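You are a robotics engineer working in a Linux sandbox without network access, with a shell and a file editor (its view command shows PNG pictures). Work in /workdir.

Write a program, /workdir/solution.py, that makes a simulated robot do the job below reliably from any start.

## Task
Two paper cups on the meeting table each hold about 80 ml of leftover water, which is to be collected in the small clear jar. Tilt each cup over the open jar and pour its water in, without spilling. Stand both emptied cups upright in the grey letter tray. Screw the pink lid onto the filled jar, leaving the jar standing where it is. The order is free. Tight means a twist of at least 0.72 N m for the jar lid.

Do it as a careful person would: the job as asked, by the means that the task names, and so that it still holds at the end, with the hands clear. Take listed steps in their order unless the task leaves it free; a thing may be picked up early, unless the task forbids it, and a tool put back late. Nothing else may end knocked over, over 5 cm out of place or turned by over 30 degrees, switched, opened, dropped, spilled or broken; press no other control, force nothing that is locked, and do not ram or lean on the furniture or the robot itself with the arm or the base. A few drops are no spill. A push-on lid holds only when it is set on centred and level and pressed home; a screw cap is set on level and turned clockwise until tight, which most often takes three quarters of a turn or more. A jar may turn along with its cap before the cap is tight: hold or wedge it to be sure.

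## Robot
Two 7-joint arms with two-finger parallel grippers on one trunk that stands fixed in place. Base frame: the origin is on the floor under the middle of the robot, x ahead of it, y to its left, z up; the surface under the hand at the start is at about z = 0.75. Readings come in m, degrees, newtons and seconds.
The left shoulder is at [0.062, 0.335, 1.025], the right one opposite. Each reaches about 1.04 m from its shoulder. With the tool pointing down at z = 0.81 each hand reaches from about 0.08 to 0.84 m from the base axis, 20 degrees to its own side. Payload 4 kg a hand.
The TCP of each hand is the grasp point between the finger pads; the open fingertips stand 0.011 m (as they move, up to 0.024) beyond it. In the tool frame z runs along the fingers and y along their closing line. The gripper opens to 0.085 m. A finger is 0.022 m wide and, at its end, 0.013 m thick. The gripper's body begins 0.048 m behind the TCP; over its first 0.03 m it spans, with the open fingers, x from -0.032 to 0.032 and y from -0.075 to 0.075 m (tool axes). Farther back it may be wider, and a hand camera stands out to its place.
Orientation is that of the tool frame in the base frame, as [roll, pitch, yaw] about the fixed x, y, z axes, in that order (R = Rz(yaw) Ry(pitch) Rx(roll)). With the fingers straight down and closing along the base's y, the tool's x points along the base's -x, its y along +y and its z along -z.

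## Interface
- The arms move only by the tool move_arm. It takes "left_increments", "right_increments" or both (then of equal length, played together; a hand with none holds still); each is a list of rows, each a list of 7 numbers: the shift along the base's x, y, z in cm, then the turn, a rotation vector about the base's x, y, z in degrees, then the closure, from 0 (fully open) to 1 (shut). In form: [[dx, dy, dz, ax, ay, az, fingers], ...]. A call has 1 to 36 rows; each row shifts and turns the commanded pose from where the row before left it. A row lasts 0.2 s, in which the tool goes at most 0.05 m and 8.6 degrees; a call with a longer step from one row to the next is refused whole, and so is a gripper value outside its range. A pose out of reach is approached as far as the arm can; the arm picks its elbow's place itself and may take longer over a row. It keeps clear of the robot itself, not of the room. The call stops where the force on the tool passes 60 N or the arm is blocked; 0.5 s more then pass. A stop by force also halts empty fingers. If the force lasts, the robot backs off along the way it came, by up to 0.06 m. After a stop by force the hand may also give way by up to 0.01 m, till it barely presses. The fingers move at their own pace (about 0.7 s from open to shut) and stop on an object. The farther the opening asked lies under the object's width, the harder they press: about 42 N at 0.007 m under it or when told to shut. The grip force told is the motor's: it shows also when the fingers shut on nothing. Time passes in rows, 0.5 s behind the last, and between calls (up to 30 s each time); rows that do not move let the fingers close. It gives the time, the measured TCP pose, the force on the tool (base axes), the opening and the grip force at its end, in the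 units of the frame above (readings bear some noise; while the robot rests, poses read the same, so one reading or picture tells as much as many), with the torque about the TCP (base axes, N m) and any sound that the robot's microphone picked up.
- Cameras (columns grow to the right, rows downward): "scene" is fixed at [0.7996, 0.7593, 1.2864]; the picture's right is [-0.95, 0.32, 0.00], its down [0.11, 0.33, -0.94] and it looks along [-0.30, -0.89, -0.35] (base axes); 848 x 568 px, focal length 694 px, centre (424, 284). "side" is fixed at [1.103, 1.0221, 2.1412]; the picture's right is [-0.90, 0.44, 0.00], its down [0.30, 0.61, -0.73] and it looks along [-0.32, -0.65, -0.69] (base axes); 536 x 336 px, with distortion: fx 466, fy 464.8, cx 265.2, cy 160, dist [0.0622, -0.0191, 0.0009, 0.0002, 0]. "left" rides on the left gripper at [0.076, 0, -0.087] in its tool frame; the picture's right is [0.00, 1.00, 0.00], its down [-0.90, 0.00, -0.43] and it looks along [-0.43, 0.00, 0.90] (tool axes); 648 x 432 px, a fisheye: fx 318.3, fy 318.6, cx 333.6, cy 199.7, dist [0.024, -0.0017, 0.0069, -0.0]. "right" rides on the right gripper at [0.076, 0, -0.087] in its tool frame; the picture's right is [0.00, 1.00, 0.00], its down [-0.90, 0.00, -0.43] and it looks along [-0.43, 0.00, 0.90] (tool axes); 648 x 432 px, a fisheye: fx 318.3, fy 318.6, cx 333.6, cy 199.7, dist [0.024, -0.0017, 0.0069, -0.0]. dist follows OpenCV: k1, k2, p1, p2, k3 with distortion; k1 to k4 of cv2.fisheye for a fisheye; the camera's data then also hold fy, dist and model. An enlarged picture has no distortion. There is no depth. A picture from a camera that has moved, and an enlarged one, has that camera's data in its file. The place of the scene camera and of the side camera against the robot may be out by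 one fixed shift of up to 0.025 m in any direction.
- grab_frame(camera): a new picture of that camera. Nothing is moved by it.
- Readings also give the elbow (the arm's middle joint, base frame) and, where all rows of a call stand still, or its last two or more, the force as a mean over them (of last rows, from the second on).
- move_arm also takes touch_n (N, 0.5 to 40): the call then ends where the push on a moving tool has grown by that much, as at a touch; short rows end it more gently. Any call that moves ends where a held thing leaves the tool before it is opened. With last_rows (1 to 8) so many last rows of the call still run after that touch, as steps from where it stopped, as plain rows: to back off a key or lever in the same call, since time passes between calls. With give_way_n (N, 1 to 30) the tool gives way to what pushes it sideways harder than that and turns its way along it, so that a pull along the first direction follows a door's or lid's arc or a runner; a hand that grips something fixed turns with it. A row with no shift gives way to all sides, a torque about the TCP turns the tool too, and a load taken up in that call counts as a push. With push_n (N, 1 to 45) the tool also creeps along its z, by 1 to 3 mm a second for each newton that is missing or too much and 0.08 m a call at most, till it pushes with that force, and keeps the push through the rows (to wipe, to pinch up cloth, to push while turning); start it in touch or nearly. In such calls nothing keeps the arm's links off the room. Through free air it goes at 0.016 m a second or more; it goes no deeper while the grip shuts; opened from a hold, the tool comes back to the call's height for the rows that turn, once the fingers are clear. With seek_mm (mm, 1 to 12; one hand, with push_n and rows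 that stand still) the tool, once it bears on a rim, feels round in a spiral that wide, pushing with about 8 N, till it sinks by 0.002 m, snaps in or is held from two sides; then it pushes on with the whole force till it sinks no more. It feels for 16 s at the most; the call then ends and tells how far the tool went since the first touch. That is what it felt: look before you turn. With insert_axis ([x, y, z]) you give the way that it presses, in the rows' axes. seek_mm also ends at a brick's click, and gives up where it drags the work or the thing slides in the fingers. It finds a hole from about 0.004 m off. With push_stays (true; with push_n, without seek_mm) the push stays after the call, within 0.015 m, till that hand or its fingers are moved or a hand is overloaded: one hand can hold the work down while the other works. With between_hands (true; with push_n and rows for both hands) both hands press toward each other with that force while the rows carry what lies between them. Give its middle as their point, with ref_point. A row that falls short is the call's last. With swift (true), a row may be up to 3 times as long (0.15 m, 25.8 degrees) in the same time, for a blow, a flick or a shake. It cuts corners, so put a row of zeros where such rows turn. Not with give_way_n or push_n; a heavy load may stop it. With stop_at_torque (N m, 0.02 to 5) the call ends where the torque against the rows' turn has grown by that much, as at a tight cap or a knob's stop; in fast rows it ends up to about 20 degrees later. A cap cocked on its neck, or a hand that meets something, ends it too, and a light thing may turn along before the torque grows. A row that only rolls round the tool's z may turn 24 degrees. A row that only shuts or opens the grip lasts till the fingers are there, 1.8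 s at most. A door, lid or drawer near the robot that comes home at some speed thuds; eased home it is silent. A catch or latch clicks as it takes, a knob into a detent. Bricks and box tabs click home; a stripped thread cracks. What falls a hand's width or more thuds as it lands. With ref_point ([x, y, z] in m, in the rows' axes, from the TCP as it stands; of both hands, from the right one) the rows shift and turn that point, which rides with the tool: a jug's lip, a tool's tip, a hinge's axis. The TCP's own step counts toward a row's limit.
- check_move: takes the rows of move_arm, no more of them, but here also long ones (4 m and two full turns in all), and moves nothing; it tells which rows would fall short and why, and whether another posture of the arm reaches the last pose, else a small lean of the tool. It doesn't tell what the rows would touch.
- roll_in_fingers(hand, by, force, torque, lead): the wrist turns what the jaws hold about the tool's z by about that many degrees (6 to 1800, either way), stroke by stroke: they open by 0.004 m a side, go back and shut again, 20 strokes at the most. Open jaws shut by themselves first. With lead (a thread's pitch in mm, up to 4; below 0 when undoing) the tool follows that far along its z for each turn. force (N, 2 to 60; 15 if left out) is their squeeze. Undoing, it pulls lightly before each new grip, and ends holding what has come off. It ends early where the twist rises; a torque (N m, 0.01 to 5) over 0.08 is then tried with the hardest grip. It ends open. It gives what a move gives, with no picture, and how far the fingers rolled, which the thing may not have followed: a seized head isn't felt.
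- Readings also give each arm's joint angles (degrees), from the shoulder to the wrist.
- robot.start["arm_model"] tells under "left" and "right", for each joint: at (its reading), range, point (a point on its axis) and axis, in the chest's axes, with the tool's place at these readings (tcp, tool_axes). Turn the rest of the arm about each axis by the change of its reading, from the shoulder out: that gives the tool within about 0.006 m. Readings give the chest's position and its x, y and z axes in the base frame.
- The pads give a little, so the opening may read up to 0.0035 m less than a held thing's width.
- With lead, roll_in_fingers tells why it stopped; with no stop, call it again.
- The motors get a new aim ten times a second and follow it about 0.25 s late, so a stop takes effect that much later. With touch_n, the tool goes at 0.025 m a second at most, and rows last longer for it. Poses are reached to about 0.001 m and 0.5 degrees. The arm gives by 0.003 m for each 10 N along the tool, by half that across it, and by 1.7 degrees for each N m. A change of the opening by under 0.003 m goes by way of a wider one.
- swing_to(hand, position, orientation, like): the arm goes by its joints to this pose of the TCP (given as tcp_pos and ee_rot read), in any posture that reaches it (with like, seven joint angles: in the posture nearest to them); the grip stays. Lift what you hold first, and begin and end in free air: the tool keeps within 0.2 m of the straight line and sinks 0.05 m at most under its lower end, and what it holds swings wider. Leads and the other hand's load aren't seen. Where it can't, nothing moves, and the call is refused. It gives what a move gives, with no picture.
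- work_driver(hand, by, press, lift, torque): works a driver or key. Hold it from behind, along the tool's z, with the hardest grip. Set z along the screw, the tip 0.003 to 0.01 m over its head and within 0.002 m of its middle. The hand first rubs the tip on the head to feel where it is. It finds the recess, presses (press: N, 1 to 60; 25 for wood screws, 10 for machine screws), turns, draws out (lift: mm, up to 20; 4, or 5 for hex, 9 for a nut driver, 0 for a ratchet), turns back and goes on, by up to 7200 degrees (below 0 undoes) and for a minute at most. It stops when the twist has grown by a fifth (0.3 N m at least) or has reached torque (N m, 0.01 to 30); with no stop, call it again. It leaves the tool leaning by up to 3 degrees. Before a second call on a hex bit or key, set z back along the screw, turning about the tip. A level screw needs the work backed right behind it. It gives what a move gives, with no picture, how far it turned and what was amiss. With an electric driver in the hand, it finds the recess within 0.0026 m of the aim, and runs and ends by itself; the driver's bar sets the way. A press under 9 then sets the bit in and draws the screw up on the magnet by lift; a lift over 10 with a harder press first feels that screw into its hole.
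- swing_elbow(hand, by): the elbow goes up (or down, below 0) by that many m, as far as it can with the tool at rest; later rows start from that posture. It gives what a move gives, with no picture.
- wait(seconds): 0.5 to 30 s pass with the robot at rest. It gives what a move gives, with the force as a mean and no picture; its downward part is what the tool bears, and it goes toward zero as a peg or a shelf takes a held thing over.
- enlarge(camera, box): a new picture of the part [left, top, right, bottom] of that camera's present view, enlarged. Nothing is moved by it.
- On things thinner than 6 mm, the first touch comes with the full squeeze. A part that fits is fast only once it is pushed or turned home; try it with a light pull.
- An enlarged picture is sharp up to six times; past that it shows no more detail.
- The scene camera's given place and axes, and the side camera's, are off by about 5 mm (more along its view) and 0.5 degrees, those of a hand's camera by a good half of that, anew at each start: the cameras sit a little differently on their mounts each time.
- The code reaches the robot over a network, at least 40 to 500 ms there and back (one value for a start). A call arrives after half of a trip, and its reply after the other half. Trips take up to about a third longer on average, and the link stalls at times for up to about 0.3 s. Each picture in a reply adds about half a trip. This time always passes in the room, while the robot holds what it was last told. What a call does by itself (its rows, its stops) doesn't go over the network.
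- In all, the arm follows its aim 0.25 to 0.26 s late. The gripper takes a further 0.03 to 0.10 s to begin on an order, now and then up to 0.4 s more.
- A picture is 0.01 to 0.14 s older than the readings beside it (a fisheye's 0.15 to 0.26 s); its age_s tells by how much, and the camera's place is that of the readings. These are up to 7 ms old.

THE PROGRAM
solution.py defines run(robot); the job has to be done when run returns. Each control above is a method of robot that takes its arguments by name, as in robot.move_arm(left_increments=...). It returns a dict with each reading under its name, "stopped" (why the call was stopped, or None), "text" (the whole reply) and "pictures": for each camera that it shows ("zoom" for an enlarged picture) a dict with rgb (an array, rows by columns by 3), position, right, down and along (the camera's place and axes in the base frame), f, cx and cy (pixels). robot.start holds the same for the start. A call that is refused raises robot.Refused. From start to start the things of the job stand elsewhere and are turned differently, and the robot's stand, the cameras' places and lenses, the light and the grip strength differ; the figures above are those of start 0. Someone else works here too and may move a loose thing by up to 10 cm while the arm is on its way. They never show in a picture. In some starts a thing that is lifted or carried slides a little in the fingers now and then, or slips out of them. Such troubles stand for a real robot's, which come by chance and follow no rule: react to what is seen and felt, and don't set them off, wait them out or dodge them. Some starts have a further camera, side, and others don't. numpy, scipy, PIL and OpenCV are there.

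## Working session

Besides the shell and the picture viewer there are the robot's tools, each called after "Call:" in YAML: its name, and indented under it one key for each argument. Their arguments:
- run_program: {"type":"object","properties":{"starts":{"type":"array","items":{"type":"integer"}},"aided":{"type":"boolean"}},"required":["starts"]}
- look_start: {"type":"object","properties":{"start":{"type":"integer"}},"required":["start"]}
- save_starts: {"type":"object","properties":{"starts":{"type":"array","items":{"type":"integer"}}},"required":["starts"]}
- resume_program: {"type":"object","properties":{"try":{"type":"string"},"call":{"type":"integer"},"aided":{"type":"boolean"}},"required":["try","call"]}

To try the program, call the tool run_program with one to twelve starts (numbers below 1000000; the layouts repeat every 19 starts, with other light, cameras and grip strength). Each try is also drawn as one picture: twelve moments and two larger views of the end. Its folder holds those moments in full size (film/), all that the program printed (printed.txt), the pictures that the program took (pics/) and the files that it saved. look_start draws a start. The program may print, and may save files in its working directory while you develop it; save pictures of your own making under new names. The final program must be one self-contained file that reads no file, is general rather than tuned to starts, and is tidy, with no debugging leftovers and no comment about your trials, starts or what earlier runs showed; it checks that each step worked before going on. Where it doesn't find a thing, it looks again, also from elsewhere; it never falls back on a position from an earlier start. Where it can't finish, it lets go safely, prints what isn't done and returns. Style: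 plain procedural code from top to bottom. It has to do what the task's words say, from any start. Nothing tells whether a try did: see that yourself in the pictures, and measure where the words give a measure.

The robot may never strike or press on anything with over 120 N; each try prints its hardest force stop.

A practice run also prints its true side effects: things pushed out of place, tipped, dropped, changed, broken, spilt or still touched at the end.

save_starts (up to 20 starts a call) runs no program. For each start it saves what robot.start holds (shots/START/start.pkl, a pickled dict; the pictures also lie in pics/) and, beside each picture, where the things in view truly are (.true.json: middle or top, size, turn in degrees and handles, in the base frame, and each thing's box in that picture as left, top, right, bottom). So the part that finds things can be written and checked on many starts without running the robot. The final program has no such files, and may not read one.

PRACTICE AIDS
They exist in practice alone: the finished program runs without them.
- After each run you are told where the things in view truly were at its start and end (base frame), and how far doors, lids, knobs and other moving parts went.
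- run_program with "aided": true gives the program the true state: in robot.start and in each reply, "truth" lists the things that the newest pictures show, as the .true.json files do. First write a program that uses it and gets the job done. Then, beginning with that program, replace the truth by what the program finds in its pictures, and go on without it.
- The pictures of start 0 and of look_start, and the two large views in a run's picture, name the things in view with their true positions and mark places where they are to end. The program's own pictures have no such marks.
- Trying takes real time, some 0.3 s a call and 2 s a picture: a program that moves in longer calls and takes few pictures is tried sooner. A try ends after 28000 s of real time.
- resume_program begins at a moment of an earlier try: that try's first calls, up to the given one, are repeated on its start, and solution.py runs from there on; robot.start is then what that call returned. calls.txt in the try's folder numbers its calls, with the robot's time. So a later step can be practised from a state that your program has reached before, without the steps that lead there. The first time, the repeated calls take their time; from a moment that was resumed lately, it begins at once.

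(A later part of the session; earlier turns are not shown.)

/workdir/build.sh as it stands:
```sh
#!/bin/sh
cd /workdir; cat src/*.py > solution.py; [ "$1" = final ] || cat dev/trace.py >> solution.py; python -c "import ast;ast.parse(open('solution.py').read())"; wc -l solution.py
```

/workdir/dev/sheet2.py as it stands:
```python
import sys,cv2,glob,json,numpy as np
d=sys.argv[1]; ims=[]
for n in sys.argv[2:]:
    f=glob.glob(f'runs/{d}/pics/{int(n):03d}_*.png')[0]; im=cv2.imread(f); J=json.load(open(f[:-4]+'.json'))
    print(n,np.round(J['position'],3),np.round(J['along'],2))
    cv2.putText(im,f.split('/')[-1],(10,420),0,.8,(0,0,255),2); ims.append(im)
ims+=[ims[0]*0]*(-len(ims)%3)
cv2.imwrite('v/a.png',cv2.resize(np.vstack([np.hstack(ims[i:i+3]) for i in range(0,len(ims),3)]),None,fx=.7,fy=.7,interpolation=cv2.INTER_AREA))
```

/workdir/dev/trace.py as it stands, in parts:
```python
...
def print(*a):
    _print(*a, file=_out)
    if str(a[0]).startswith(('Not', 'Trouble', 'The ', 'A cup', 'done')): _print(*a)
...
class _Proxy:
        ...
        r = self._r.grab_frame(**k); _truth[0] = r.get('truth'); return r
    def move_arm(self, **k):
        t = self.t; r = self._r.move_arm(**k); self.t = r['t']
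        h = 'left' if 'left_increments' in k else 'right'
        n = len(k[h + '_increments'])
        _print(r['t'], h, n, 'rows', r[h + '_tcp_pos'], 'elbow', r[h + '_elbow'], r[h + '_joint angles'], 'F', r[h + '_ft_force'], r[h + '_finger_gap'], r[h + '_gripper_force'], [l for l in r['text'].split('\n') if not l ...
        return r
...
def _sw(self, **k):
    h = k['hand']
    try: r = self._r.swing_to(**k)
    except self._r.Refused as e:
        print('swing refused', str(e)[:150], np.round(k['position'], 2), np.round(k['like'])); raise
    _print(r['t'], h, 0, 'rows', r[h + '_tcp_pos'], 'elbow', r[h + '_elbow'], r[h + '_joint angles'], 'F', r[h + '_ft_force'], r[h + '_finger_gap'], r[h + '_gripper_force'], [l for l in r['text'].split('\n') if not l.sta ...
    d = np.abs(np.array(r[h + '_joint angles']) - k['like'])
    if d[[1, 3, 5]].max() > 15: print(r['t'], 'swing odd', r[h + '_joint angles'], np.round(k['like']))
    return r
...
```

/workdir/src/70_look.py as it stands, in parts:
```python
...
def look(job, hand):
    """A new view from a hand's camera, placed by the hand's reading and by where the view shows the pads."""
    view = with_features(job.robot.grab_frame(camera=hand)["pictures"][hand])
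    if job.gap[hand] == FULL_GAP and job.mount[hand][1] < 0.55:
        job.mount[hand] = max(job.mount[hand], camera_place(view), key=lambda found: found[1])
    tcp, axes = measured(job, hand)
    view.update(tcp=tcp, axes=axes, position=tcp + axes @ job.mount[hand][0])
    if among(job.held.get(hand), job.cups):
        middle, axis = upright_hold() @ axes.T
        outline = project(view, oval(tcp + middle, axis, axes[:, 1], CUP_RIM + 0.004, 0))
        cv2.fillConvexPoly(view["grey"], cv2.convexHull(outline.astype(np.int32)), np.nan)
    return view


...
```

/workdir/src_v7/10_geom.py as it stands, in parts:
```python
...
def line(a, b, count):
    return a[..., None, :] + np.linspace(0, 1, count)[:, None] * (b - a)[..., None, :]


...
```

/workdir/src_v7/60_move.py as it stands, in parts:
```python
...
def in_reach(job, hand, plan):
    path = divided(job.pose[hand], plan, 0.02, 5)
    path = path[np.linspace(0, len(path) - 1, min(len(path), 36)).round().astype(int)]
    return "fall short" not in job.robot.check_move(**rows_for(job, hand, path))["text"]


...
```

Call:
run_program:
  starts: [224,208]
  aided: true

```text
start 224: the program ran to its end; ended at 548 s after 239 calls; force stops 0; side effects: none; picture: runs/037_start224/film.png
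truly, at the start (base frame, m): paper cup middle [0.262, 0.533, 0.806], turned -123.0 degrees; plastic jar middle [0.543, 0.362, 0.796], turned -60.0 degrees; letter tray top [0.585, 0.866, 0.754], turned -162.0 degrees; paper cup middle [0.81, 0.326, 0.806], turned -16.0 degrees; jar lid middle [0.438, 0.438, 0.757], turned -45.0 degrees
truly, at the end (base frame, m): paper cup middle [0.62, 0.851, 0.81], turned -176.0 degrees; plastic jar middle [0.542, 0.362, 0.796], turned -60.0 degrees; letter tray top [0.585, 0.866, 0.754], turned -162.0 degrees; paper cup middle [0.597, 0.985, 0.81], turned 7.0 degrees; jar lid middle [0.542, 0.362, 0.839], turned -160.0 degrees
truly, parts that move: cable box lid turns from 0 (shut) to 105 (open) degrees: -0 at the start, -0 to -0 on the way, -0 at the end; white pen button slides from 0 (shut) to 5 (open) mm: -0 at the start, -0 to -0 on the way, -0 at the end
A cup is poured out: it got 0.71 N lighter.
A cup is poured out: it got 0.58 N lighter.
The lid is tight: it took a twist of 1.14 N m after 266 degrees.
The job is done.

start 208: the program ran to its end; ended at 418 s after 204 calls; force stops 0; side effects: none; picture: runs/037_start208/film.png
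truly, at the start (base frame, m): paper cup middle [0.384, 0.012, 0.806], turned 64.0 degrees; plastic jar middle [0.503, 0.018, 0.796], turned 93.0 degrees; letter tray top [0.834, 0.028, 0.754], turned 114.0 degrees; paper cup middle [0.591, -0.41, 0.806], turned -60.0 degrees; jar lid middle [0.42, -0.15, 0.757], turned -90.0 degrees
truly, at the end (base frame, m): paper cup middle [0.91, 0.075, 0.81], turned -5.0 degrees; plastic jar middle [0.502, 0.021, 0.796], turned 80.0 degrees; letter tray top [0.834, 0.028, 0.754], turned 114.0 degrees; paper cup middle [0.805, -0.018, 0.81], turned -38.0 degrees
truly, parts that move: cable box lid turns from 0 (shut) to 105 (open) degrees: -0 at the start, -0 to -0 on the way, -0 at the end
A cup is poured out: it got 0.69 N lighter.
A cup is poured out: it got 0.82 N lighter.
The lid is tight: it took a twist of 1.24 N m after 297 degrees.
The job is done.
```

```bash
cd /workdir && head -22 runs/037_start224/trace.txt | cut -c1-200; grep -h "^search" runs/0[12]*/trace.txt runs/03[0-3]*/trace.txt | awk '{print $2, $NF}' | awk '$2>0.4' | awk '{b=int($2*20)/20; c[$1" "b]++} END{for(k in c) print k": "c[k]}' | sort | tr '\n' ';'
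```

```text
search jar 6 0 [0.543 0.362] 0.81 cpu 0.2
search lid 6 0 [0.439 0.439] 0.87 cpu 0.2
search cup 6 0 [0.812 0.326] 0.63 cpu 0.3
search cup 6 0 [0.264 0.536] 0.45 cpu 0.3
search tray 6 0 [  0.581   0.874 199.581] 0.67 cpu 1.6
search cup 8 0 [0.264 0.536] 0.45 cpu 0.5
search cup 10 0 [0.264 0.536] 0.45 cpu 0.7
search cup 12 0 [0.264 0.538] 0.46 cpu 1.2
search cup 14 0 [0.264 0.538] 0.46 cpu 1.1
search cup 14 0 [0.264 0.538] 0.46 cpu 1.3
130.2 survey done
found [('jar', array([0.543, 0.362])), ('cup', array([0.812, 0.326])), ('cup', array([0.261, 0.535])), ('tray', array([  0.581,   0.874, 199.581])), ('lid', array([0.439, 0.439]))] [44.77169875  0.500
tray True [  0.5803   0.8778 198.6453]
152.3 plan left [ 0.81  0.32  0.81 23.29 14.    0.  ] effort 0.4 best 0.4
152.3 as_planned True [('cup', array([0.8103, 0.3257]))]
164.8 hold left [ 5.5 -0.4 -1.7] lean 11.4 fit 0.73 grip 0.0701 4.7
      true (array([ 3.6,  0.1, -7.8]), 1) pitch/roll [14.  0.]
164.8 hold left [ 5.4 -0.2 -1.7] lean 11.2 fit 0.73 grip 0.0701 4.7
      true (array([ 3.6,  0.1, -7.8]), 1) pitch/roll [14.  0.]
180.3 plan left [  0.57   0.38   0.91 -50.75  11.15 111.09] effort 0.9 best 0.9
180.3 hold left [ 7.7 -0.9 -1.7] lean 10.5 fit 0.67 grip 0.07 4.2
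      true (array([ 5.1,  1.4, -8.3]), 0) pitch/roll [11.  0.]
cup 0.45: 20;cup 0.4: 24;cup 0.55: 45;cup 0.5: 29;cup 0.65: 84;cup 0.6: 53;cup 0.75: 14;cup 0.7: 44;jar 0.45: 12;jar 0.4: 1;jar 0.55: 1;jar 0.65: 14;jar 0.6: 9;jar 0.75: 24;jar 0.7: 19;jar 0.85: 12;jar 0.8: 24;jar 0.9: 23;lid 0.65: 3;lid 0.75: 1;lid 0.7: 1;lid 0.85: 86;lid 0.8: 27;lid 0.9: 10;tipped 0.45: 2;tipped 0.4: 3;tipped 0.55: 9;tipped 0.65: 19;tipped 0.6: 22;tipped 0.75: 18;tipped 0.7: 13;tipped 0.85: 1;tray 0.55: 16;tray 0.5: 5;tray 0.65: 55;tray 0.6: 35;tray 0.75: 1;tray 0.7: 10;
```

```bash
cd /workdir && ./build.sh final && awk 'length>120' solution.py; cp solution.py final_v3.py && rm -rf src_v8 && cp -r src src_v8
```

```text
1498 solution.py
```

Call:
run_program:
  starts: [228,229,230,231,232,233,234,235,236,237,238,239]

```text
start 228: the program ran to its end; ended at 382 s after 198 calls; force stops 0; side effects: none; picture: runs/038_start228/film.png
truly, at the start (base frame, m): paper cup middle [0.311, 0.008, 0.806], turned 15.0 degrees; plastic jar middle [0.496, 0.013, 0.796], turned 171.0 degrees; letter tray top [0.865, -0.218, 0.754], turned 168.0 degrees; paper cup middle [0.407, -0.276, 0.806], turned -12.0 degrees; jar lid middle [0.32, -0.15, 0.757], turned -90.0 degrees
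truly, at the end (base frame, m): paper cup middle [0.94, -0.136, 0.81], turned 106.0 degrees; plastic jar middle [0.496, 0.014, 0.796], turned 170.0 degrees; letter tray top [0.865, -0.218, 0.754], turned 168.0 degrees; paper cup middle [0.852, -0.236, 0.81], turned 29.0 degrees
truly, parts that move: cable box lid turns from 0 (shut) to 105 (open) degrees: -0 at the start, -0 to -0 on the way, -0 at the end
A cup is poured out: it got 0.94 N lighter.
A cup is poured out: it got 1.00 N lighter.
The lid is tight: it took a twist of 1.15 N m after 267 degrees.
The job is done.

start 229: the program ran to its end; ended at 386 s after 198 calls; force stops 0; side effects: none; picture: runs/038_start229/film.png
truly, at the start (base frame, m): paper cup middle [0.669, 0.31, 0.806], turned -21.0 degrees; plastic jar middle [0.695, 0.09, 0.796], turned 178.0 degrees; letter tray top [0.983, 0.031, 0.754], turned 105.0 degrees; paper cup middle [0.631, -0.433, 0.806], turned 147.0 degrees; jar lid middle [0.57, -0.1, 0.757], turned -90.0 degrees
truly, at the end (base frame, m): paper cup middle [1.004, 0.007, 0.81], turned -42.0 degrees; plastic jar middle [0.696, 0.09, 0.796], turned 177.0 degrees; letter tray top [0.983, 0.031, 0.754], turned 105.0 degrees; paper cup middle [0.893, 0.039, 0.81], turned 161.0 degrees
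truly, parts that move: cable box lid turns from 0 (shut) to 105 (open) degrees: -0 at the start, -0 to -0 on the way, -0 at the end; red pen button slides from 0 (shut) to 5 (open) mm: -0 at the start, -0 to -0 on the way, -0 at the end
A cup is poured out: it got 0.77 N lighter.
A cup is poured out: it got 0.82 N lighter.
The lid is tight: it took a twist of 1.12 N m after 266 degrees.
The job is done.

start 230: the program ran to its end; ended at 406 s after 202 calls; force stops 0; side effects: none; picture: runs/038_start230/film.png
truly, at the start (base frame, m): paper cup middle [0.601, 0.062, 0.806], turned 145.0 degrees; plastic jar middle [0.416, -0.281, 0.796], turned -103.0 degrees; letter tray top [0.961, -0.074, 0.754], turned -35.0 degrees; paper cup middle [0.575, -0.418, 0.806], turned -75.0 degrees; jar lid middle [0.42, -0.15, 0.757], turned -90.0 degrees
truly, at the end (base frame, m): paper cup middle [0.932, -0.126, 0.81], turned -160.0 degrees; plastic jar middle [0.416, -0.281, 0.796], turned -106.0 degrees; letter tray top [0.961, -0.074, 0.754], turned -35.0 degrees; paper cup middle [0.964, 0.013, 0.81], turned -24.0 degrees; jar lid middle [0.416, -0.281, 0.839], turned 122.0 degrees
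truly, parts that move: cable box lid turns from 0 (shut) to 105 (open) degrees: -0 at the start, -0 to -0 on the way, -0 at the end
A cup is poured out: it got 0.76 N lighter.
A cup is poured out: it got 0.71 N lighter.
The lid is tight: it took a twist of 1.27 N m after 271 degrees.
The job is done.

start 231: the program ran to its end; ended at 483 s after 204 calls; force stops 0; side effects: none; picture: runs/038_start231/film.png
truly, at the start (base frame, m): paper cup middle [0.534, 0.296, 0.806], turned -99.0 degrees; plastic jar middle [0.383, -0.262, 0.796], turned -107.0 degrees; letter tray top [0.972, -0.045, 0.754], turned -103.0 degrees; paper cup middle [0.577, -0.435, 0.806], turned -71.0 degrees; jar lid middle [0.42, -0.15, 0.757], turned -90.0 degrees
truly, at the end (base frame, m): paper cup middle [0.886, -0.014, 0.81], turned -127.0 degrees; plastic jar middle [0.38, -0.26, 0.796], turned -113.0 degrees; letter tray top [0.972, -0.045, 0.754], turned -103.0 degrees; paper cup middle [1.038, -0.118, 0.81], turned -20.0 degrees; jar lid middle [0.38, -0.26, 0.839], turned 132.0 degrees
truly, parts that move: cable box lid turns from 0 (shut) to 105 (open) degrees: -0 at the start, -0 to -0 on the way, -0 at the end
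A cup is poured out: it got 0.79 N lighter.
A cup is poured out: it got 1.10 N lighter.
The lid is tight: it took a twist of 1.26 N m after 272 degrees.
The job is done.

start 232: the program ran to its end; ended at 416 s after 194 calls; force stops 0; side effects: none; picture: runs/038_start232/film.png
truly, at the start (base frame, m): paper cup middle [0.548, 0.105, 0.806], turned -105.0 degrees; plastic jar middle [0.59, -0.093, 0.796], turned -48.0 degrees; letter tray top [0.997, -0.143, 0.754], turned -10.0 degrees; paper cup middle [0.371, -0.459, 0.806], turned -164.0 degrees; jar lid middle [0.37, -0.2, 0.757], turned -90.0 degrees
truly, at the end (base frame, m): paper cup middle [1.022, -0.226, 0.81], turned -91.0 degrees; plastic jar middle [0.589, -0.093, 0.796], turned -49.0 degrees; letter tray top [0.997, -0.143, 0.754], turned -10.0 degrees; paper cup middle [0.973, -0.047, 0.81], turned -116.0 degrees
truly, parts that move: cable box lid turns from 0 (shut) to 105 (open) degrees: -0 at the start, -0 to -0 on the way, -0 at the end
A cup is poured out: it got 0.96 N lighter.
Trouble: the cup has slipped from the fingers
Trouble: the cup has slipped from the fingers
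A cup is poured out: it got 0.55 N lighter.
The lid is tight: it took a twist of 1.15 N m after 268 degrees.
The job is done.

start 233: the program ran to its end; ended at 396 s after 199 calls; force stops 0; side effects: none; picture: runs/038_start233/film.png
truly, at the start (base frame, m): paper cup middle [0.887, 0.24, 0.806], turned -132.0 degrees; plastic jar middle [0.801, -0.172, 0.796], turned 102.0 degrees; letter tray top [1.084, -0.12, 0.754], turned -74.0 degrees; paper cup middle [0.695, -0.345, 0.806], turned -6.0 degrees
truly, at the end (base frame, m): paper cup middle [0.961, -0.082, 0.81], turned -149.0 degrees; plastic jar middle [0.8, -0.172, 0.796], turned 100.0 degrees; letter tray top [1.083, -0.118, 0.754], turned -75.0 degrees; paper cup middle [1.042, -0.178, 0.81], turned 43.0 degrees
truly, parts that move: cable box lid turns from 0 (shut) to 105 (open) degrees: -0 at the start, -0 to -0 on the way, -0 at the end; white pen button slides from 0 (shut) to 5 (open) mm: -0 at the start, -0 to -0 on the way, -0 at the end
A cup is poured out: it got 0.85 N lighter.
A cup is poured out: it got 0.61 N lighter.
The lid is tight: it took a twist of 1.06 N m after 266 degrees.
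The job is done.

start 234: the program ran to its end; ended at 424 s after 202 calls; force stops 0; side effects: none; picture: runs/038_start234/film.png
truly, at the start (base frame, m): paper cup middle [0.732, 0.199, 0.806], turned -143.0 degrees; plastic jar middle [0.556, 0.047, 0.796], turned 161.0 degrees; letter tray top [1.012, -0.191, 0.754], turned -73.0 degrees; paper cup middle [0.644, -0.409, 0.806], turned -161.0 degrees; jar lid middle [0.62, -0.1, 0.757], turned -90.0 degrees
truly, at the end (base frame, m): paper cup middle [1.05, -0.187, 0.81], turned -145.0 degrees; plastic jar middle [0.557, 0.05, 0.796], turned 145.0 degrees; letter tray top [1.012, -0.191, 0.754], turned -73.0 degrees; paper cup middle [0.941, -0.201, 0.81], turned -96.0 degrees
truly, parts that move: cable box lid turns from 0 (shut) to 105 (open) degrees: -0 at the start, -0 to -0 on the way, -0 at the end
A cup is poured out: it got 0.65 N lighter.
A cup is poured out: it got 0.79 N lighter.
The lid is tight: it took a twist of 1.35 N m after 287 degrees.
The job is done.

start 235: the program ran to its end; ended at 455 s after 195 calls; force stops 0; side effects: none; picture: runs/038_start235/film.png
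truly, at the start (base frame, m): paper cup middle [0.546, 0.25, 0.806], turned 20.0 degrees; plastic jar middle [0.524, -0.166, 0.796], turned -159.0 degrees; letter tray top [0.821, 0.094, 0.754], turned -147.0 degrees; paper cup middle [0.506, -0.325, 0.806], turned 51.0 degrees; jar lid middle [0.42, -0.15, 0.757], turned -90.0 degrees
truly, at the end (base frame, m): paper cup middle [0.822, 0.194, 0.81], turned 29.0 degrees; plastic jar middle [0.523, -0.165, 0.796], turned -159.0 degrees; letter tray top [0.821, 0.094, 0.754], turned -147.0 degrees; paper cup middle [0.89, 0.049, 0.81], turned 60.0 degrees
truly, parts that move: cable box lid turns from 0 (shut) to 105 (open) degrees: -0 at the start, -0 to -0 on the way, -0 at the end; white pen button slides from 0 (shut) to 5 (open) mm: -0 at the start, -0 to -0 on the way, -0 at the end
A cup is poured out: it got 0.64 N lighter.
A cup is poured out: it got 0.55 N lighter.
The lid is tight: it took a twist of 1.14 N m after 267 degrees.
The job is done.

start 236: the program ran to its end; ended at 443 s after 203 calls; force stops 0; side effects: none; picture: runs/038_start236/film.png
truly, at the start (base frame, m): paper cup middle [0.604, 0.142, 0.806], turned -137.0 degrees; plastic jar middle [0.466, -0.259, 0.796], turned -58.0 degrees; letter tray top [0.907, -0.326, 0.754], turned -146.0 degrees; paper cup middle [0.411, -0.474, 0.806], turned -165.0 degrees; jar lid middle [0.37, -0.2, 0.757], turned -90.0 degrees
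truly, at the end (base frame, m): paper cup middle [0.962, -0.382, 0.81], turned -149.0 degrees; plastic jar middle [0.465, -0.255, 0.796], turned -72.0 degrees; letter tray top [0.907, -0.326, 0.754], turned -146.0 degrees; paper cup middle [0.865, -0.244, 0.81], turned -148.0 degrees; jar lid middle [0.465, -0.255, 0.839], turned 141.0 degrees
truly, parts that move: cable box lid turns from 0 (shut) to 105 (open) degrees: -0 at the start, -0 to -0 on the way, -0 at the end
A cup is poured out: it got 0.90 N lighter.
A cup is poured out: it got 0.87 N lighter.
The lid is tight: it took a twist of 1.29 N m after 282 degrees.
The job is done.

start 237: the program ran to its end; ended at 433 s after 199 calls; force stops 0; side effects: none; picture: runs/038_start237/film.png
truly, at the start (base frame, m): paper cup middle [0.625, 0.376, 0.806], turned -168.0 degrees; plastic jar middle [0.67, 0.054, 0.796], turned -9.0 degrees; letter tray top [0.987, -0.087, 0.754], turned -78.0 degrees; paper cup middle [0.657, -0.313, 0.806], turned -122.0 degrees; jar lid middle [0.57, -0.1, 0.757], turned -90.0 degrees
truly, at the end (base frame, m): paper cup middle [1.022, -0.066, 0.81], turned 157.0 degrees; plastic jar middle [0.664, 0.057, 0.796], turned -12.0 degrees; letter tray top [0.987, -0.087, 0.754], turned -78.0 degrees; paper cup middle [0.899, -0.115, 0.81], turned -90.0 degrees
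truly, parts that move: cable box lid turns from 0 (shut) to 105 (open) degrees: -0 at the start, -0 to -0 on the way, -0 at the end
A cup is poured out: it got 0.45 N lighter.
A cup is poured out: it got 0.79 N lighter.
The lid is tight: it took a twist of 1.05 N m after 401 degrees.
The job is done.

start 238: the program ran to its end; ended at 405 s after 196 calls; force stops 0; side effects: none; picture: runs/038_start238/film.png
truly, at the start (base frame, m): paper cup middle [0.619, 0.263, 0.806], turned 141.0 degrees; plastic jar middle [0.619, -0.099, 0.796], turned 0.0 degrees; letter tray top [0.855, -0.271, 0.754], turned -109.0 degrees; paper cup middle [0.558, -0.457, 0.806], turned 162.0 degrees; jar lid middle [0.42, -0.15, 0.757], turned -90.0 degrees
truly, at the end (base frame, m): paper cup middle [0.919, -0.321, 0.81], turned 120.0 degrees; plastic jar middle [0.619, -0.099, 0.796], turned 1.0 degrees; letter tray top [0.855, -0.271, 0.754], turned -109.0 degrees; paper cup middle [0.772, -0.228, 0.81], turned -154.0 degrees
truly, parts that move: cable box lid turns from 0 (shut) to 105 (open) degrees: -0 at the start, -0 to -0 on the way, -0 at the end
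A cup is poured out: it got 0.94 N lighter.
A cup is poured out: it got 0.55 N lighter.
The lid is tight: it took a twist of 1.14 N m after 277 degrees.
The job is done.

start 239: the program ran to its end; ended at 504 s after 244 calls; force stops 0; side effects: none; picture: runs/038_start239/film.png
truly, at the start (base frame, m): paper cup middle [0.675, 0.185, 0.806], turned 55.0 degrees; plastic jar middle [0.65, -0.176, 0.796], turned -91.0 degrees; letter tray top [1.034, 0.148, 0.754], turned 69.0 degrees; paper cup middle [0.787, -0.311, 0.806], turned 137.0 degrees; jar lid middle [0.62, -0.05, 0.757], turned -90.0 degrees
truly, at the end (base frame, m): paper cup middle [0.962, 0.23, 0.81], turned 133.0 degrees; plastic jar middle [0.649, -0.176, 0.796], turned -92.0 degrees; letter tray top [1.017, 0.146, 0.754], turned 69.0 degrees; paper cup middle [0.892, 0.124, 0.81], turned 135.0 degrees
truly, parts that move: cable box lid turns from 0 (shut) to 105 (open) degrees: -0 at the start, -0 to -0 on the way, -0 at the end
A cup is poured out: it got 0.81 N lighter.
A cup is poured out: it got 0.59 N lighter.
Trouble: the left arm finds no way
The lid is tight: it took a twist of 1.08 N m after 267 degrees.
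The job is done.
```

View /workdir/runs/038_start239/film.png

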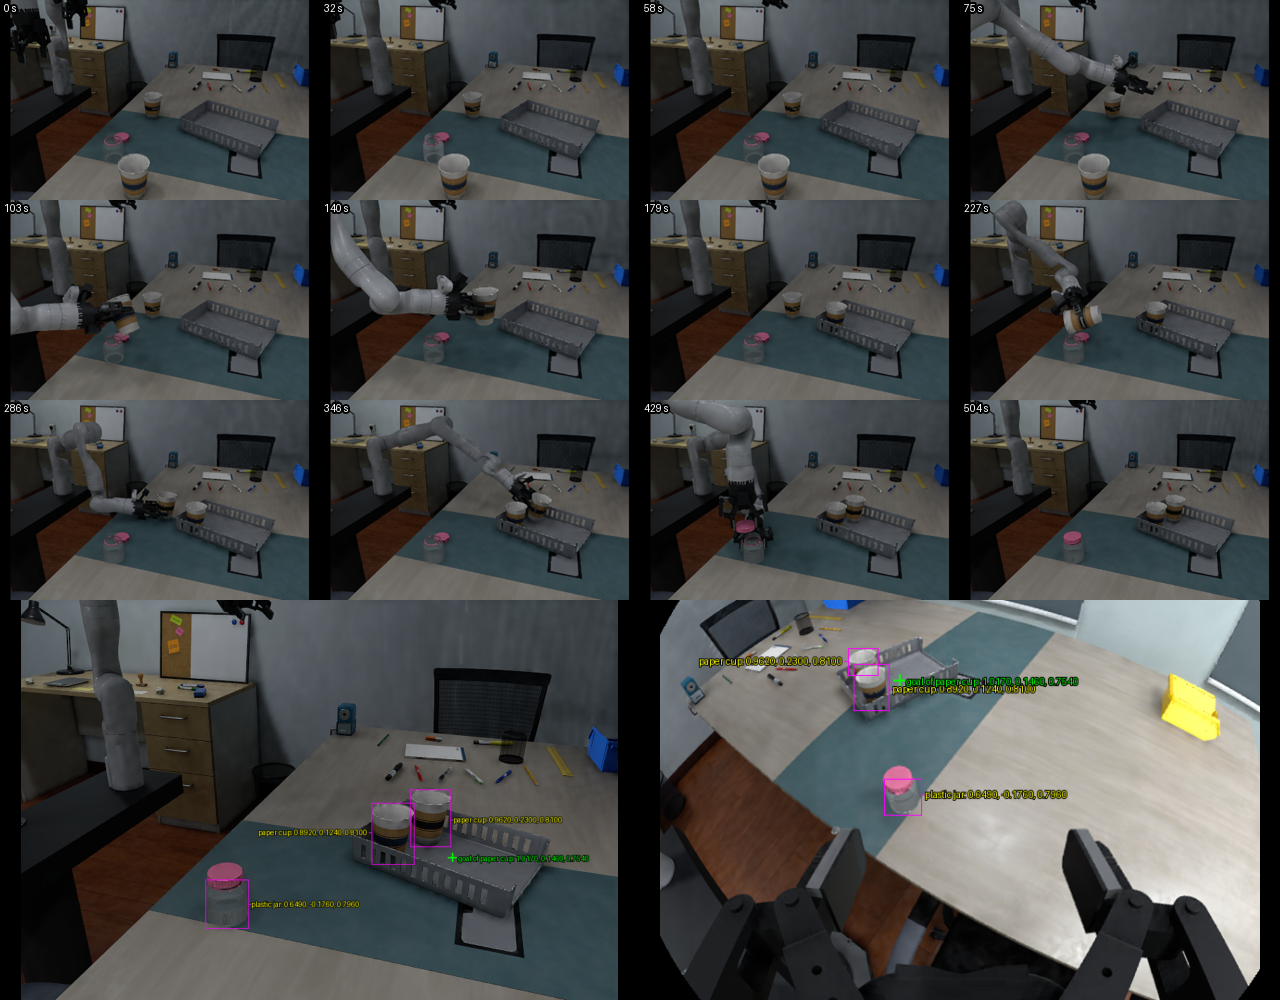

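```bash
cd /workdir && ls runs/038_start239/pics/*.png | sed 's/.*\///;s/.png//' | tr '\n' ' '; echo; awk '{print $1,$2,$4}' runs/038_start239/calls.txt | sed 's/move_arm/m/;s/swing_to/s/;s/grab_frame/G/;s/check_move/c/' | tr '\n' ';' | cut -c1-3200; echo; ls runs/038_start237/pics/*.png | sed 's/.*\///;s/.png//' | tail -12 | tr '\n' ' '
```

```text
000_left 000_right 000_scene 000_side 001_left 002_right 012_left 018_right 020_left 023_right 025_left 028_right 036_right 041_right 042_left 044_right 049_right 050_right 055_right 058_right 059_left 063_right 064_right 066_right 074_right 075_right 081_right 082_left 085_right 087_right 093_right 096_right 097_left 103_left 104_right 106_left 111_left 112_left 118_left 120_left 121_right 124_left 125_left 128_left 135_left 136_left 142_left 143_right 145_left 148_left 150_left 151_left 152_left 153_left 159_left 160_right 162_left 164_left 170_left 172_left 173_right 180_left 181_right 183_left 188_left 189_left 190_left 195_left 196_right 198_left 201_left 206_left 208_left 209_right 218_right 219_left 221_right 226_right 234_left 236_right 238_left 240_left 254_right 259_right 271_right 
1 0.2 G;2 0.9 G;3 9.1 s;4 17.6 s;5 21.6 s;6 25.9 s;7 31.9 s;8 32.1 G;9 36.3 s;10 40.6 s;11 46.7 s;12 46.9 G;13 49.3 s;14 49.6 G;15 52.0 s;16 52.2 G;17 54.7 s;18 54.9 G;19 57.4 s;20 57.7 G;21 63.7 s;22 66.1 s;23 69.8 s;24 75.3 s;25 75.6 G;26 79.2 s;27 81.5 s;28 81.8 c;29 82.1 G;30 82.5 G;31 85.5 m;32 85.8 G;33 88.6 m;34 90.8 m;35 92.8 m;36 93.1 G;37 93.9 G;38 96.8 m;39 98.5 s;40 98.8 c;41 99.0 G;42 102.5 m;43 102.8 G;44 103.2 G;45 105.9 m;46 108.7 wait;47 109.0 G;48 109.5 G;49 112.1 m;50 112.3 G;51 119.9 m;52 123.2 wait;53 128.5 m;54 131.3 wait;55 134.2 m;56 134.5 G;57 135.4 G;58 140.2 s;59 142.3 s;60 145.8 s;61 146.1 c;62 146.3 G;63 146.8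 G;64 150.2 m;65 150.5 G;66 156.2 m;67 156.5 G;68 159.0 m;69 160.6 m;70 161.9 m;71 165.3 m;72 165.6 G;73 168.4 m;74 168.7 G;75 169.0 G;76 175.9 s;77 179.1 s;78 183.5 s;79 183.7 c;80 184.0 G;81 184.4 G;82 187.3 m;83 187.6 G;84 190.6 m;85 192.2 m;86 194.1 m;87 194.4 G;88 195.0 G;89 198.2 m;90 200.3 s;91 202.3 s;92 202.6 c;93 202.8 G;94 206.2 m;95 206.5 G;96 206.9 G;97 209.6 m;98 212.4 wait;99 212.7 G;100 213.1 G;101 215.6 m;102 215.9 G;103 223.3 m;104 226.5 wait;105 231.9 m;106 234.7 wait;107 237.8 m;108 238.0 G;109 239.1 G;110 241.9 s;111 244.4 s;112 247.0 s;113 247.2 c;114 247.5 G;115 247.9 G;116 250.8 m;117 251.1 G;118 253.2 m;119 253.5 G;120 255.5 m;121 255.8 G;122 256.5 G;123 257.7 G;124 258.4 G;125 262.1 m;126 268.5 s;127 271.9 s;128 272.1 c;129 272.4 G;130 272.8 G;131 275.8 m;132 276.0 G;133 281.4 m;134 281.6 G;135 285.9 m;136 287.6 m;137 290.2 m;138 293.6 m;139 293.8 G;140 296.4 m;141 296.7 G;142 297.1 G;143 308.6 s;144 310.0 m;145 311.4 m;146 315.8 s;147 316.0 c;148 316.3 G;149 316.7 G;150 319.7 m;151 319.9 G;152 323.0 m;153 324.6 m;154 326.5 m;155 326.8 G;156 327.5 G;157 328.8 G;158 332.6 m;159 334.6 s;160 336.7 s;161 337.0 c;162 337.3 G;163 337.7 G;164 340.6 m;165 340.9 G;166 346.3 m;167 346.6 G;168 349.6 m;169 351.2 m;170 352.5 m;171 355.9 m;172 356.1 G;173 358.7 m;174 359.0 G;175 359.4 G;176 363.0 s;177 365.7 s;178 372.1 s;179 376.4 s;180 378.4 s;181 380.6 s;182 380.9 c;183 381.1 G;184 381.6 G;185 384.9 m;186 385.1 G;187 387.7 m;188 390.3 m;189 392.1 m;190 392.4 G;191 395.1 m;192 396.7 s;193 398.2 s;194 399.8 s;195 402.4 s;196 405.3 s;197 405.6 c;198 405.8 G;199 406.3 G;200 409.8 m;201 410.0 G;202 413.0 m;203 413.2 G;204 414.8 m;205 416.6 m;206 416.8 c;207 418.7 s;208 420.8 s;209 422.8 s;210 424.8 s;211 426.7 s;212 428.6 s;213 430.6 s;214 432.5 s;215 433.9 m;216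 434.1 G;217 436.1 m;218 440.1 m;219 441.6 m;220 443.0 m;221 443.2 G;222 444.8 m;223 446.3 m;224 452.5 m;225 457.1 m;226 458.7 m;227 460.2 m;228 461.8 m;229 463.4 m;230 465.3 m;231 466.9 m;232 467.1 G;233 469.1 m;234 472.6 s;235 475.6 s;236 478.9 s;237 483.2 s;238 489.3 s;239 490.8 m;240 493.1 m;241 496.5 m;242 498.9 m;243 501.7 s;244 504.4 s;

154_right 164_left 165_right 167_left 171_left 180_right 181_left 183_right 186_right 196_left 204_left 223_left 
```

```bash
cd /workdir && python - <<'E'
import cv2,glob,numpy as np
F=sorted(glob.glob('runs/038_start239/film/*.png'))
ims=[cv2.imread(f) for f in F]; print(ims[0].shape)
h,w=ims[0].shape[:2]
C=[]
for f,im in list(zip(F,ims))[4:12]:
    c=cv2.resize(im[int(.4*h):int(.85*h),int(.45*w):int(.95*w)],(450,270)); c=cv2.convertScaleAbs(c,alpha=1.5)
    cv2.putText(c,f.split('/')[-1],(5,20),0,.6,(0,0,255),2); cv2.line(c,(400,0),(400,270),(0,255,0),1); C.append(c)
C.append(C[0]*0)
cv2.imwrite('v/b.png',np.vstack([np.hstack(C[i:i+3]) for i in (0,3,6)]))
E
python dev/sheet2.py 038_start239 36 81 85 87 93 96 142 145 148
```

```text
(400, 640, 3)
36 [0.814 0.032 1.072] [ 0.63  0.31 -0.71]
81 [0.848 0.098 1.066] [ 0.69  0.34 -0.64]
85 [0.848 0.1   1.014] [ 0.69  0.34 -0.64]
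87 [0.851 0.102 0.925] [ 0.66  0.33 -0.68]
93 [0.786 0.07  0.957] [ 0.66  0.33 -0.68]
96 [0.785 0.069 1.07 ] [ 0.66  0.33 -0.68]
142 [0.979 0.225 1.064] [ 0.71 -0.3  -0.64]
145 [0.978 0.224 1.013] [ 0.71 -0.3  -0.64]
148 [0.978 0.224 1.013] [ 0.71 -0.3  -0.64]
```

View /workdir/v/b.png

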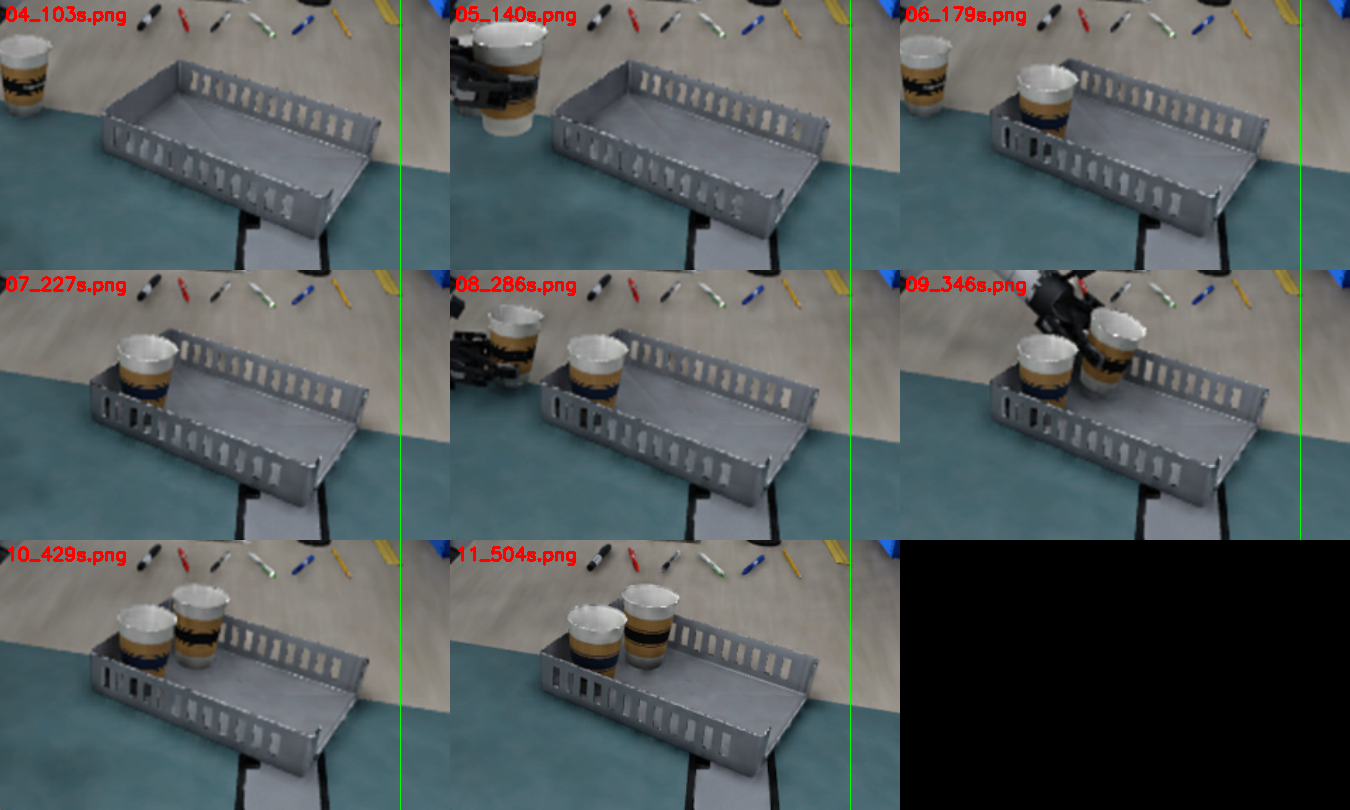

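View /workdir/v/a.png

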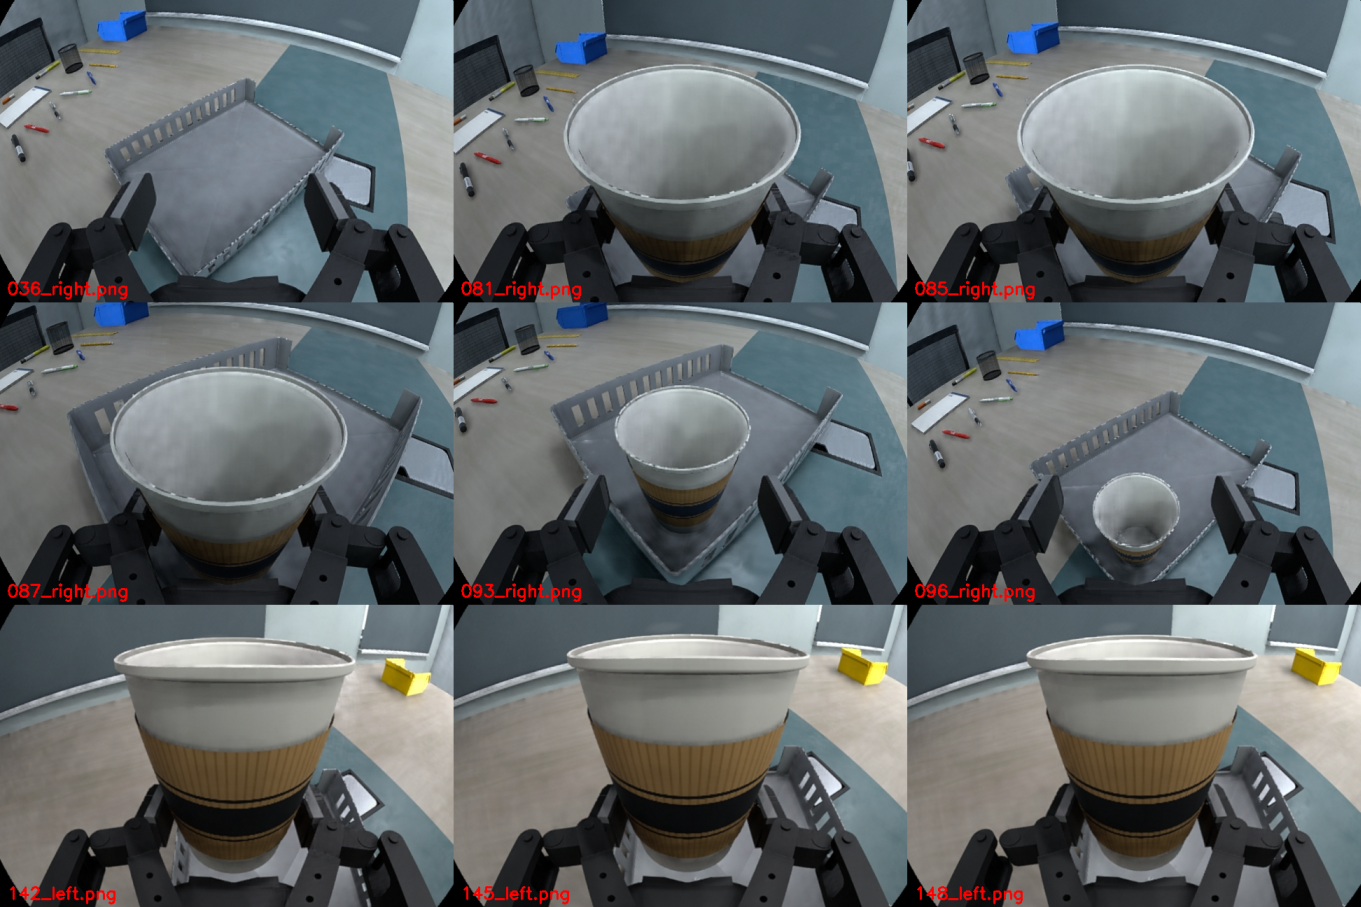

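```bash
cd /workdir && ./build.sh && python dev/sheet2.py 038_start237 171 186 196 204 223 && ls dev/*.py | tr '\n' ' '
```

```text
1584 solution.py
171 [ 0.616 -0.141  0.9  ] [-0.21  0.18 -0.96]
186 [ 0.631 -0.02   0.888] [ 0.39  0.76 -0.52]
196 [0.665 0.116 1.003] [ 0.02 -0.27 -0.96]
204 [0.658 0.12  0.95 ] [ 0.01 -0.26 -0.96]
223 [0.697 0.004 1.027] [-0.13  0.22 -0.97]
dev/base0.py dev/cams.py dev/chaos.py dev/chaos2.py dev/chaos3.py dev/data.py dev/ed.py dev/joints.py dev/m1.py dev/m2.py dev/m3.py dev/m4.py dev/m5.py dev/m6.py dev/m7.py dev/moved.py dev/ov.py dev/sheet.py dev/sheet2.py dev/summ.py dev/t1.py dev/t10.py dev/t11.py dev/t12.py dev/t13.py dev/t14.py dev/t15.py dev/t2.py dev/t20.py dev/t21.py dev/t22.py dev/t3.py dev/t30.py dev/t31.py dev/t32.py dev/t33.py dev/t34.py dev/t35.py dev/t36.py dev/t37.py dev/t4.py dev/t40.py dev/t41.py dev/t42.py dev/t43.py dev/t44.py dev/t5.py dev/t6.py dev/t7.py dev/t8.py dev/t9.py dev/trace.py 
```

View /workdir/v/a.png

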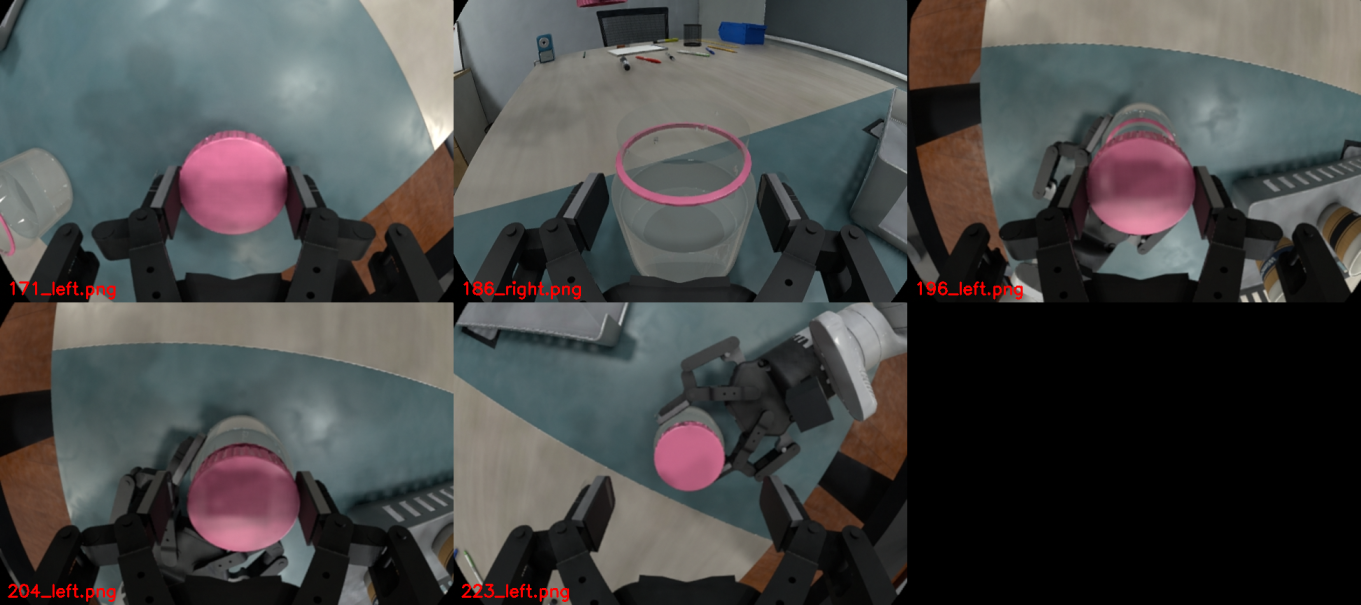

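Call:
run_program:
  starts: [239,237,232,210]
  aided: true

```text
start 239: the program ran to its end; ended at 793 s after 364 calls; force stops 0; side effects: none; picture: runs/039_start239/film.png
truly, at the start (base frame, m): paper cup middle [0.675, 0.185, 0.806], turned 55.0 degrees; plastic jar middle [0.65, -0.176, 0.796], turned -91.0 degrees; letter tray top [1.034, 0.148, 0.754], turned 69.0 degrees; paper cup middle [0.787, -0.311, 0.806], turned 137.0 degrees; jar lid middle [0.62, -0.05, 0.757], turned -90.0 degrees
truly, at the end (base frame, m): paper cup middle [0.966, 0.225, 0.81], turned 69.0 degrees; plastic jar middle [0.65, -0.176, 0.796], turned -91.0 degrees; letter tray top [1.033, 0.148, 0.754], turned 68.0 degrees; paper cup middle [0.904, 0.127, 0.81], turned 132.0 degrees
truly, parts that move: cable box lid turns from 0 (shut) to 105 (open) degrees: -0 at the start, -0 to -0 on the way, -0 at the end; side chair seat turns from 0 (shut) to 360 (open) degrees: -0 at the start, -0 to -0 on the way, -0 at the end
A cup is poured out: it got 0.86 N lighter.
A cup is poured out: it got 0.97 N lighter.
Trouble: the lid has slipped from the fingers
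Trouble: the lid lies upside down where only one hand reaches it
Trouble: the lid lies upside down where only one hand reaches it
Trouble: the lid lies upside down where only one hand reaches it
Trouble: the lid lies upside down where only one hand reaches it
Trouble: the lid lies upside down where only one hand reaches it
Trouble: the lid lies upside down where only one hand reaches it
Trouble: the lid lies upside down where only one hand reaches it
Not done: the lid isn't tight on the jar

start 237: the program ran to its end; ended at 410 s after 199 calls; force stops 0; side effects: none; picture: runs/039_start237/film.png
truly, at the start (base frame, m): paper cup middle [0.625, 0.376, 0.806], turned -168.0 degrees; plastic jar middle [0.67, 0.054, 0.796], turned -9.0 degrees; letter tray top [0.987, -0.087, 0.754], turned -78.0 degrees; paper cup middle [0.657, -0.313, 0.806], turned -122.0 degrees; jar lid middle [0.57, -0.1, 0.757], turned -90.0 degrees
truly, at the end (base frame, m): paper cup middle [1.023, -0.066, 0.81], turned 155.0 degrees; plastic jar middle [0.669, 0.052, 0.796], turned -13.0 degrees; letter tray top [0.987, -0.087, 0.754], turned -78.0 degrees; paper cup middle [0.895, -0.112, 0.81], turned -84.0 degrees
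truly, parts that move: cable box lid turns from 0 (shut) to 105 (open) degrees: -0 at the start, -0 to -0 on the way, -0 at the end
A cup is poured out: it got 0.67 N lighter.
A cup is poured out: it got 0.65 N lighter.
The lid is tight: it took a twist of 1.12 N m after 271 degrees.
The job is done.

start 232: the program ran to its end; ended at 812 s after 366 calls; force stops 0; side effects: none; picture: runs/039_start232/film.png
truly, at the start (base frame, m): paper cup middle [0.548, 0.105, 0.806], turned -105.0 degrees; plastic jar middle [0.59, -0.093, 0.796], turned -48.0 degrees; letter tray top [0.997, -0.143, 0.754], turned -10.0 degrees; paper cup middle [0.371, -0.459, 0.806], turned -164.0 degrees; jar lid middle [0.37, -0.2, 0.757], turned -90.0 degrees
truly, at the end (base frame, m): paper cup middle [0.994, -0.226, 0.81], turned -101.0 degrees; plastic jar middle [0.59, -0.093, 0.796], turned -48.0 degrees; letter tray top [0.997, -0.143, 0.754], turned -10.0 degrees; paper cup middle [0.966, -0.047, 0.81], turned -118.0 degrees
truly, parts that move: cable box lid turns from 0 (shut) to 105 (open) degrees: -0 at the start, -0 to -0 on the way, -0 at the end
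A cup is poured out: it got 0.95 N lighter.
A cup is poured out: it got 0.78 N lighter.
Trouble: the lid has slipped from the fingers
Trouble: the lid lies upside down where only one hand reaches it
Trouble: the lid lies upside down where only one hand reaches it
Trouble: the lid lies upside down where only one hand reaches it
Trouble: the lid lies upside down where only one hand reaches it
Trouble: the lid lies upside down where only one hand reaches it
Trouble: the lid lies upside down where only one hand reaches it
Trouble: the lid lies upside down where only one hand reaches it
Not done: the lid isn't tight on the jar

start 210: the program ran to its end; ended at 404 s after 197 calls; force stops 0; side effects: cup was dropped, not set down; picture: runs/039_start210/film.png
truly, at the start (base frame, m): paper cup middle [0.669, 0.31, 0.806], turned -21.0 degrees; plastic jar middle [0.695, 0.09, 0.796], turned 178.0 degrees; letter tray top [0.983, 0.031, 0.754], turned 105.0 degrees; paper cup middle [0.631, -0.433, 0.806], turned 147.0 degrees; jar lid middle [0.57, -0.1, 0.757], turned -90.0 degrees
truly, at the end (base frame, m): paper cup middle [0.903, 0.061, 0.81], turned -28.0 degrees; plastic jar middle [0.695, 0.089, 0.796], turned 177.0 degrees; letter tray top [0.983, 0.029, 0.754], turned 105.0 degrees; paper cup middle [0.896, -0.07, 0.81], turned -131.0 degrees
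truly, parts that move: cable box lid turns from 0 (shut) to 105 (open) degrees: -0 at the start, -0 to -0 on the way, -0 at the end; red pen button slides from 0 (shut) to 5 (open) mm: -0 at the start, -0 to -0 on the way, -0 at the end
A cup is poured out: it got 0.59 N lighter.
Trouble: the cup has slipped from the fingers
Trouble: the cup has slipped from the fingers
A cup is poured out: it got 0.78 N lighter.
The lid is tight: it took a twist of 1.16 N m after 266 degrees.
The job is done.
```

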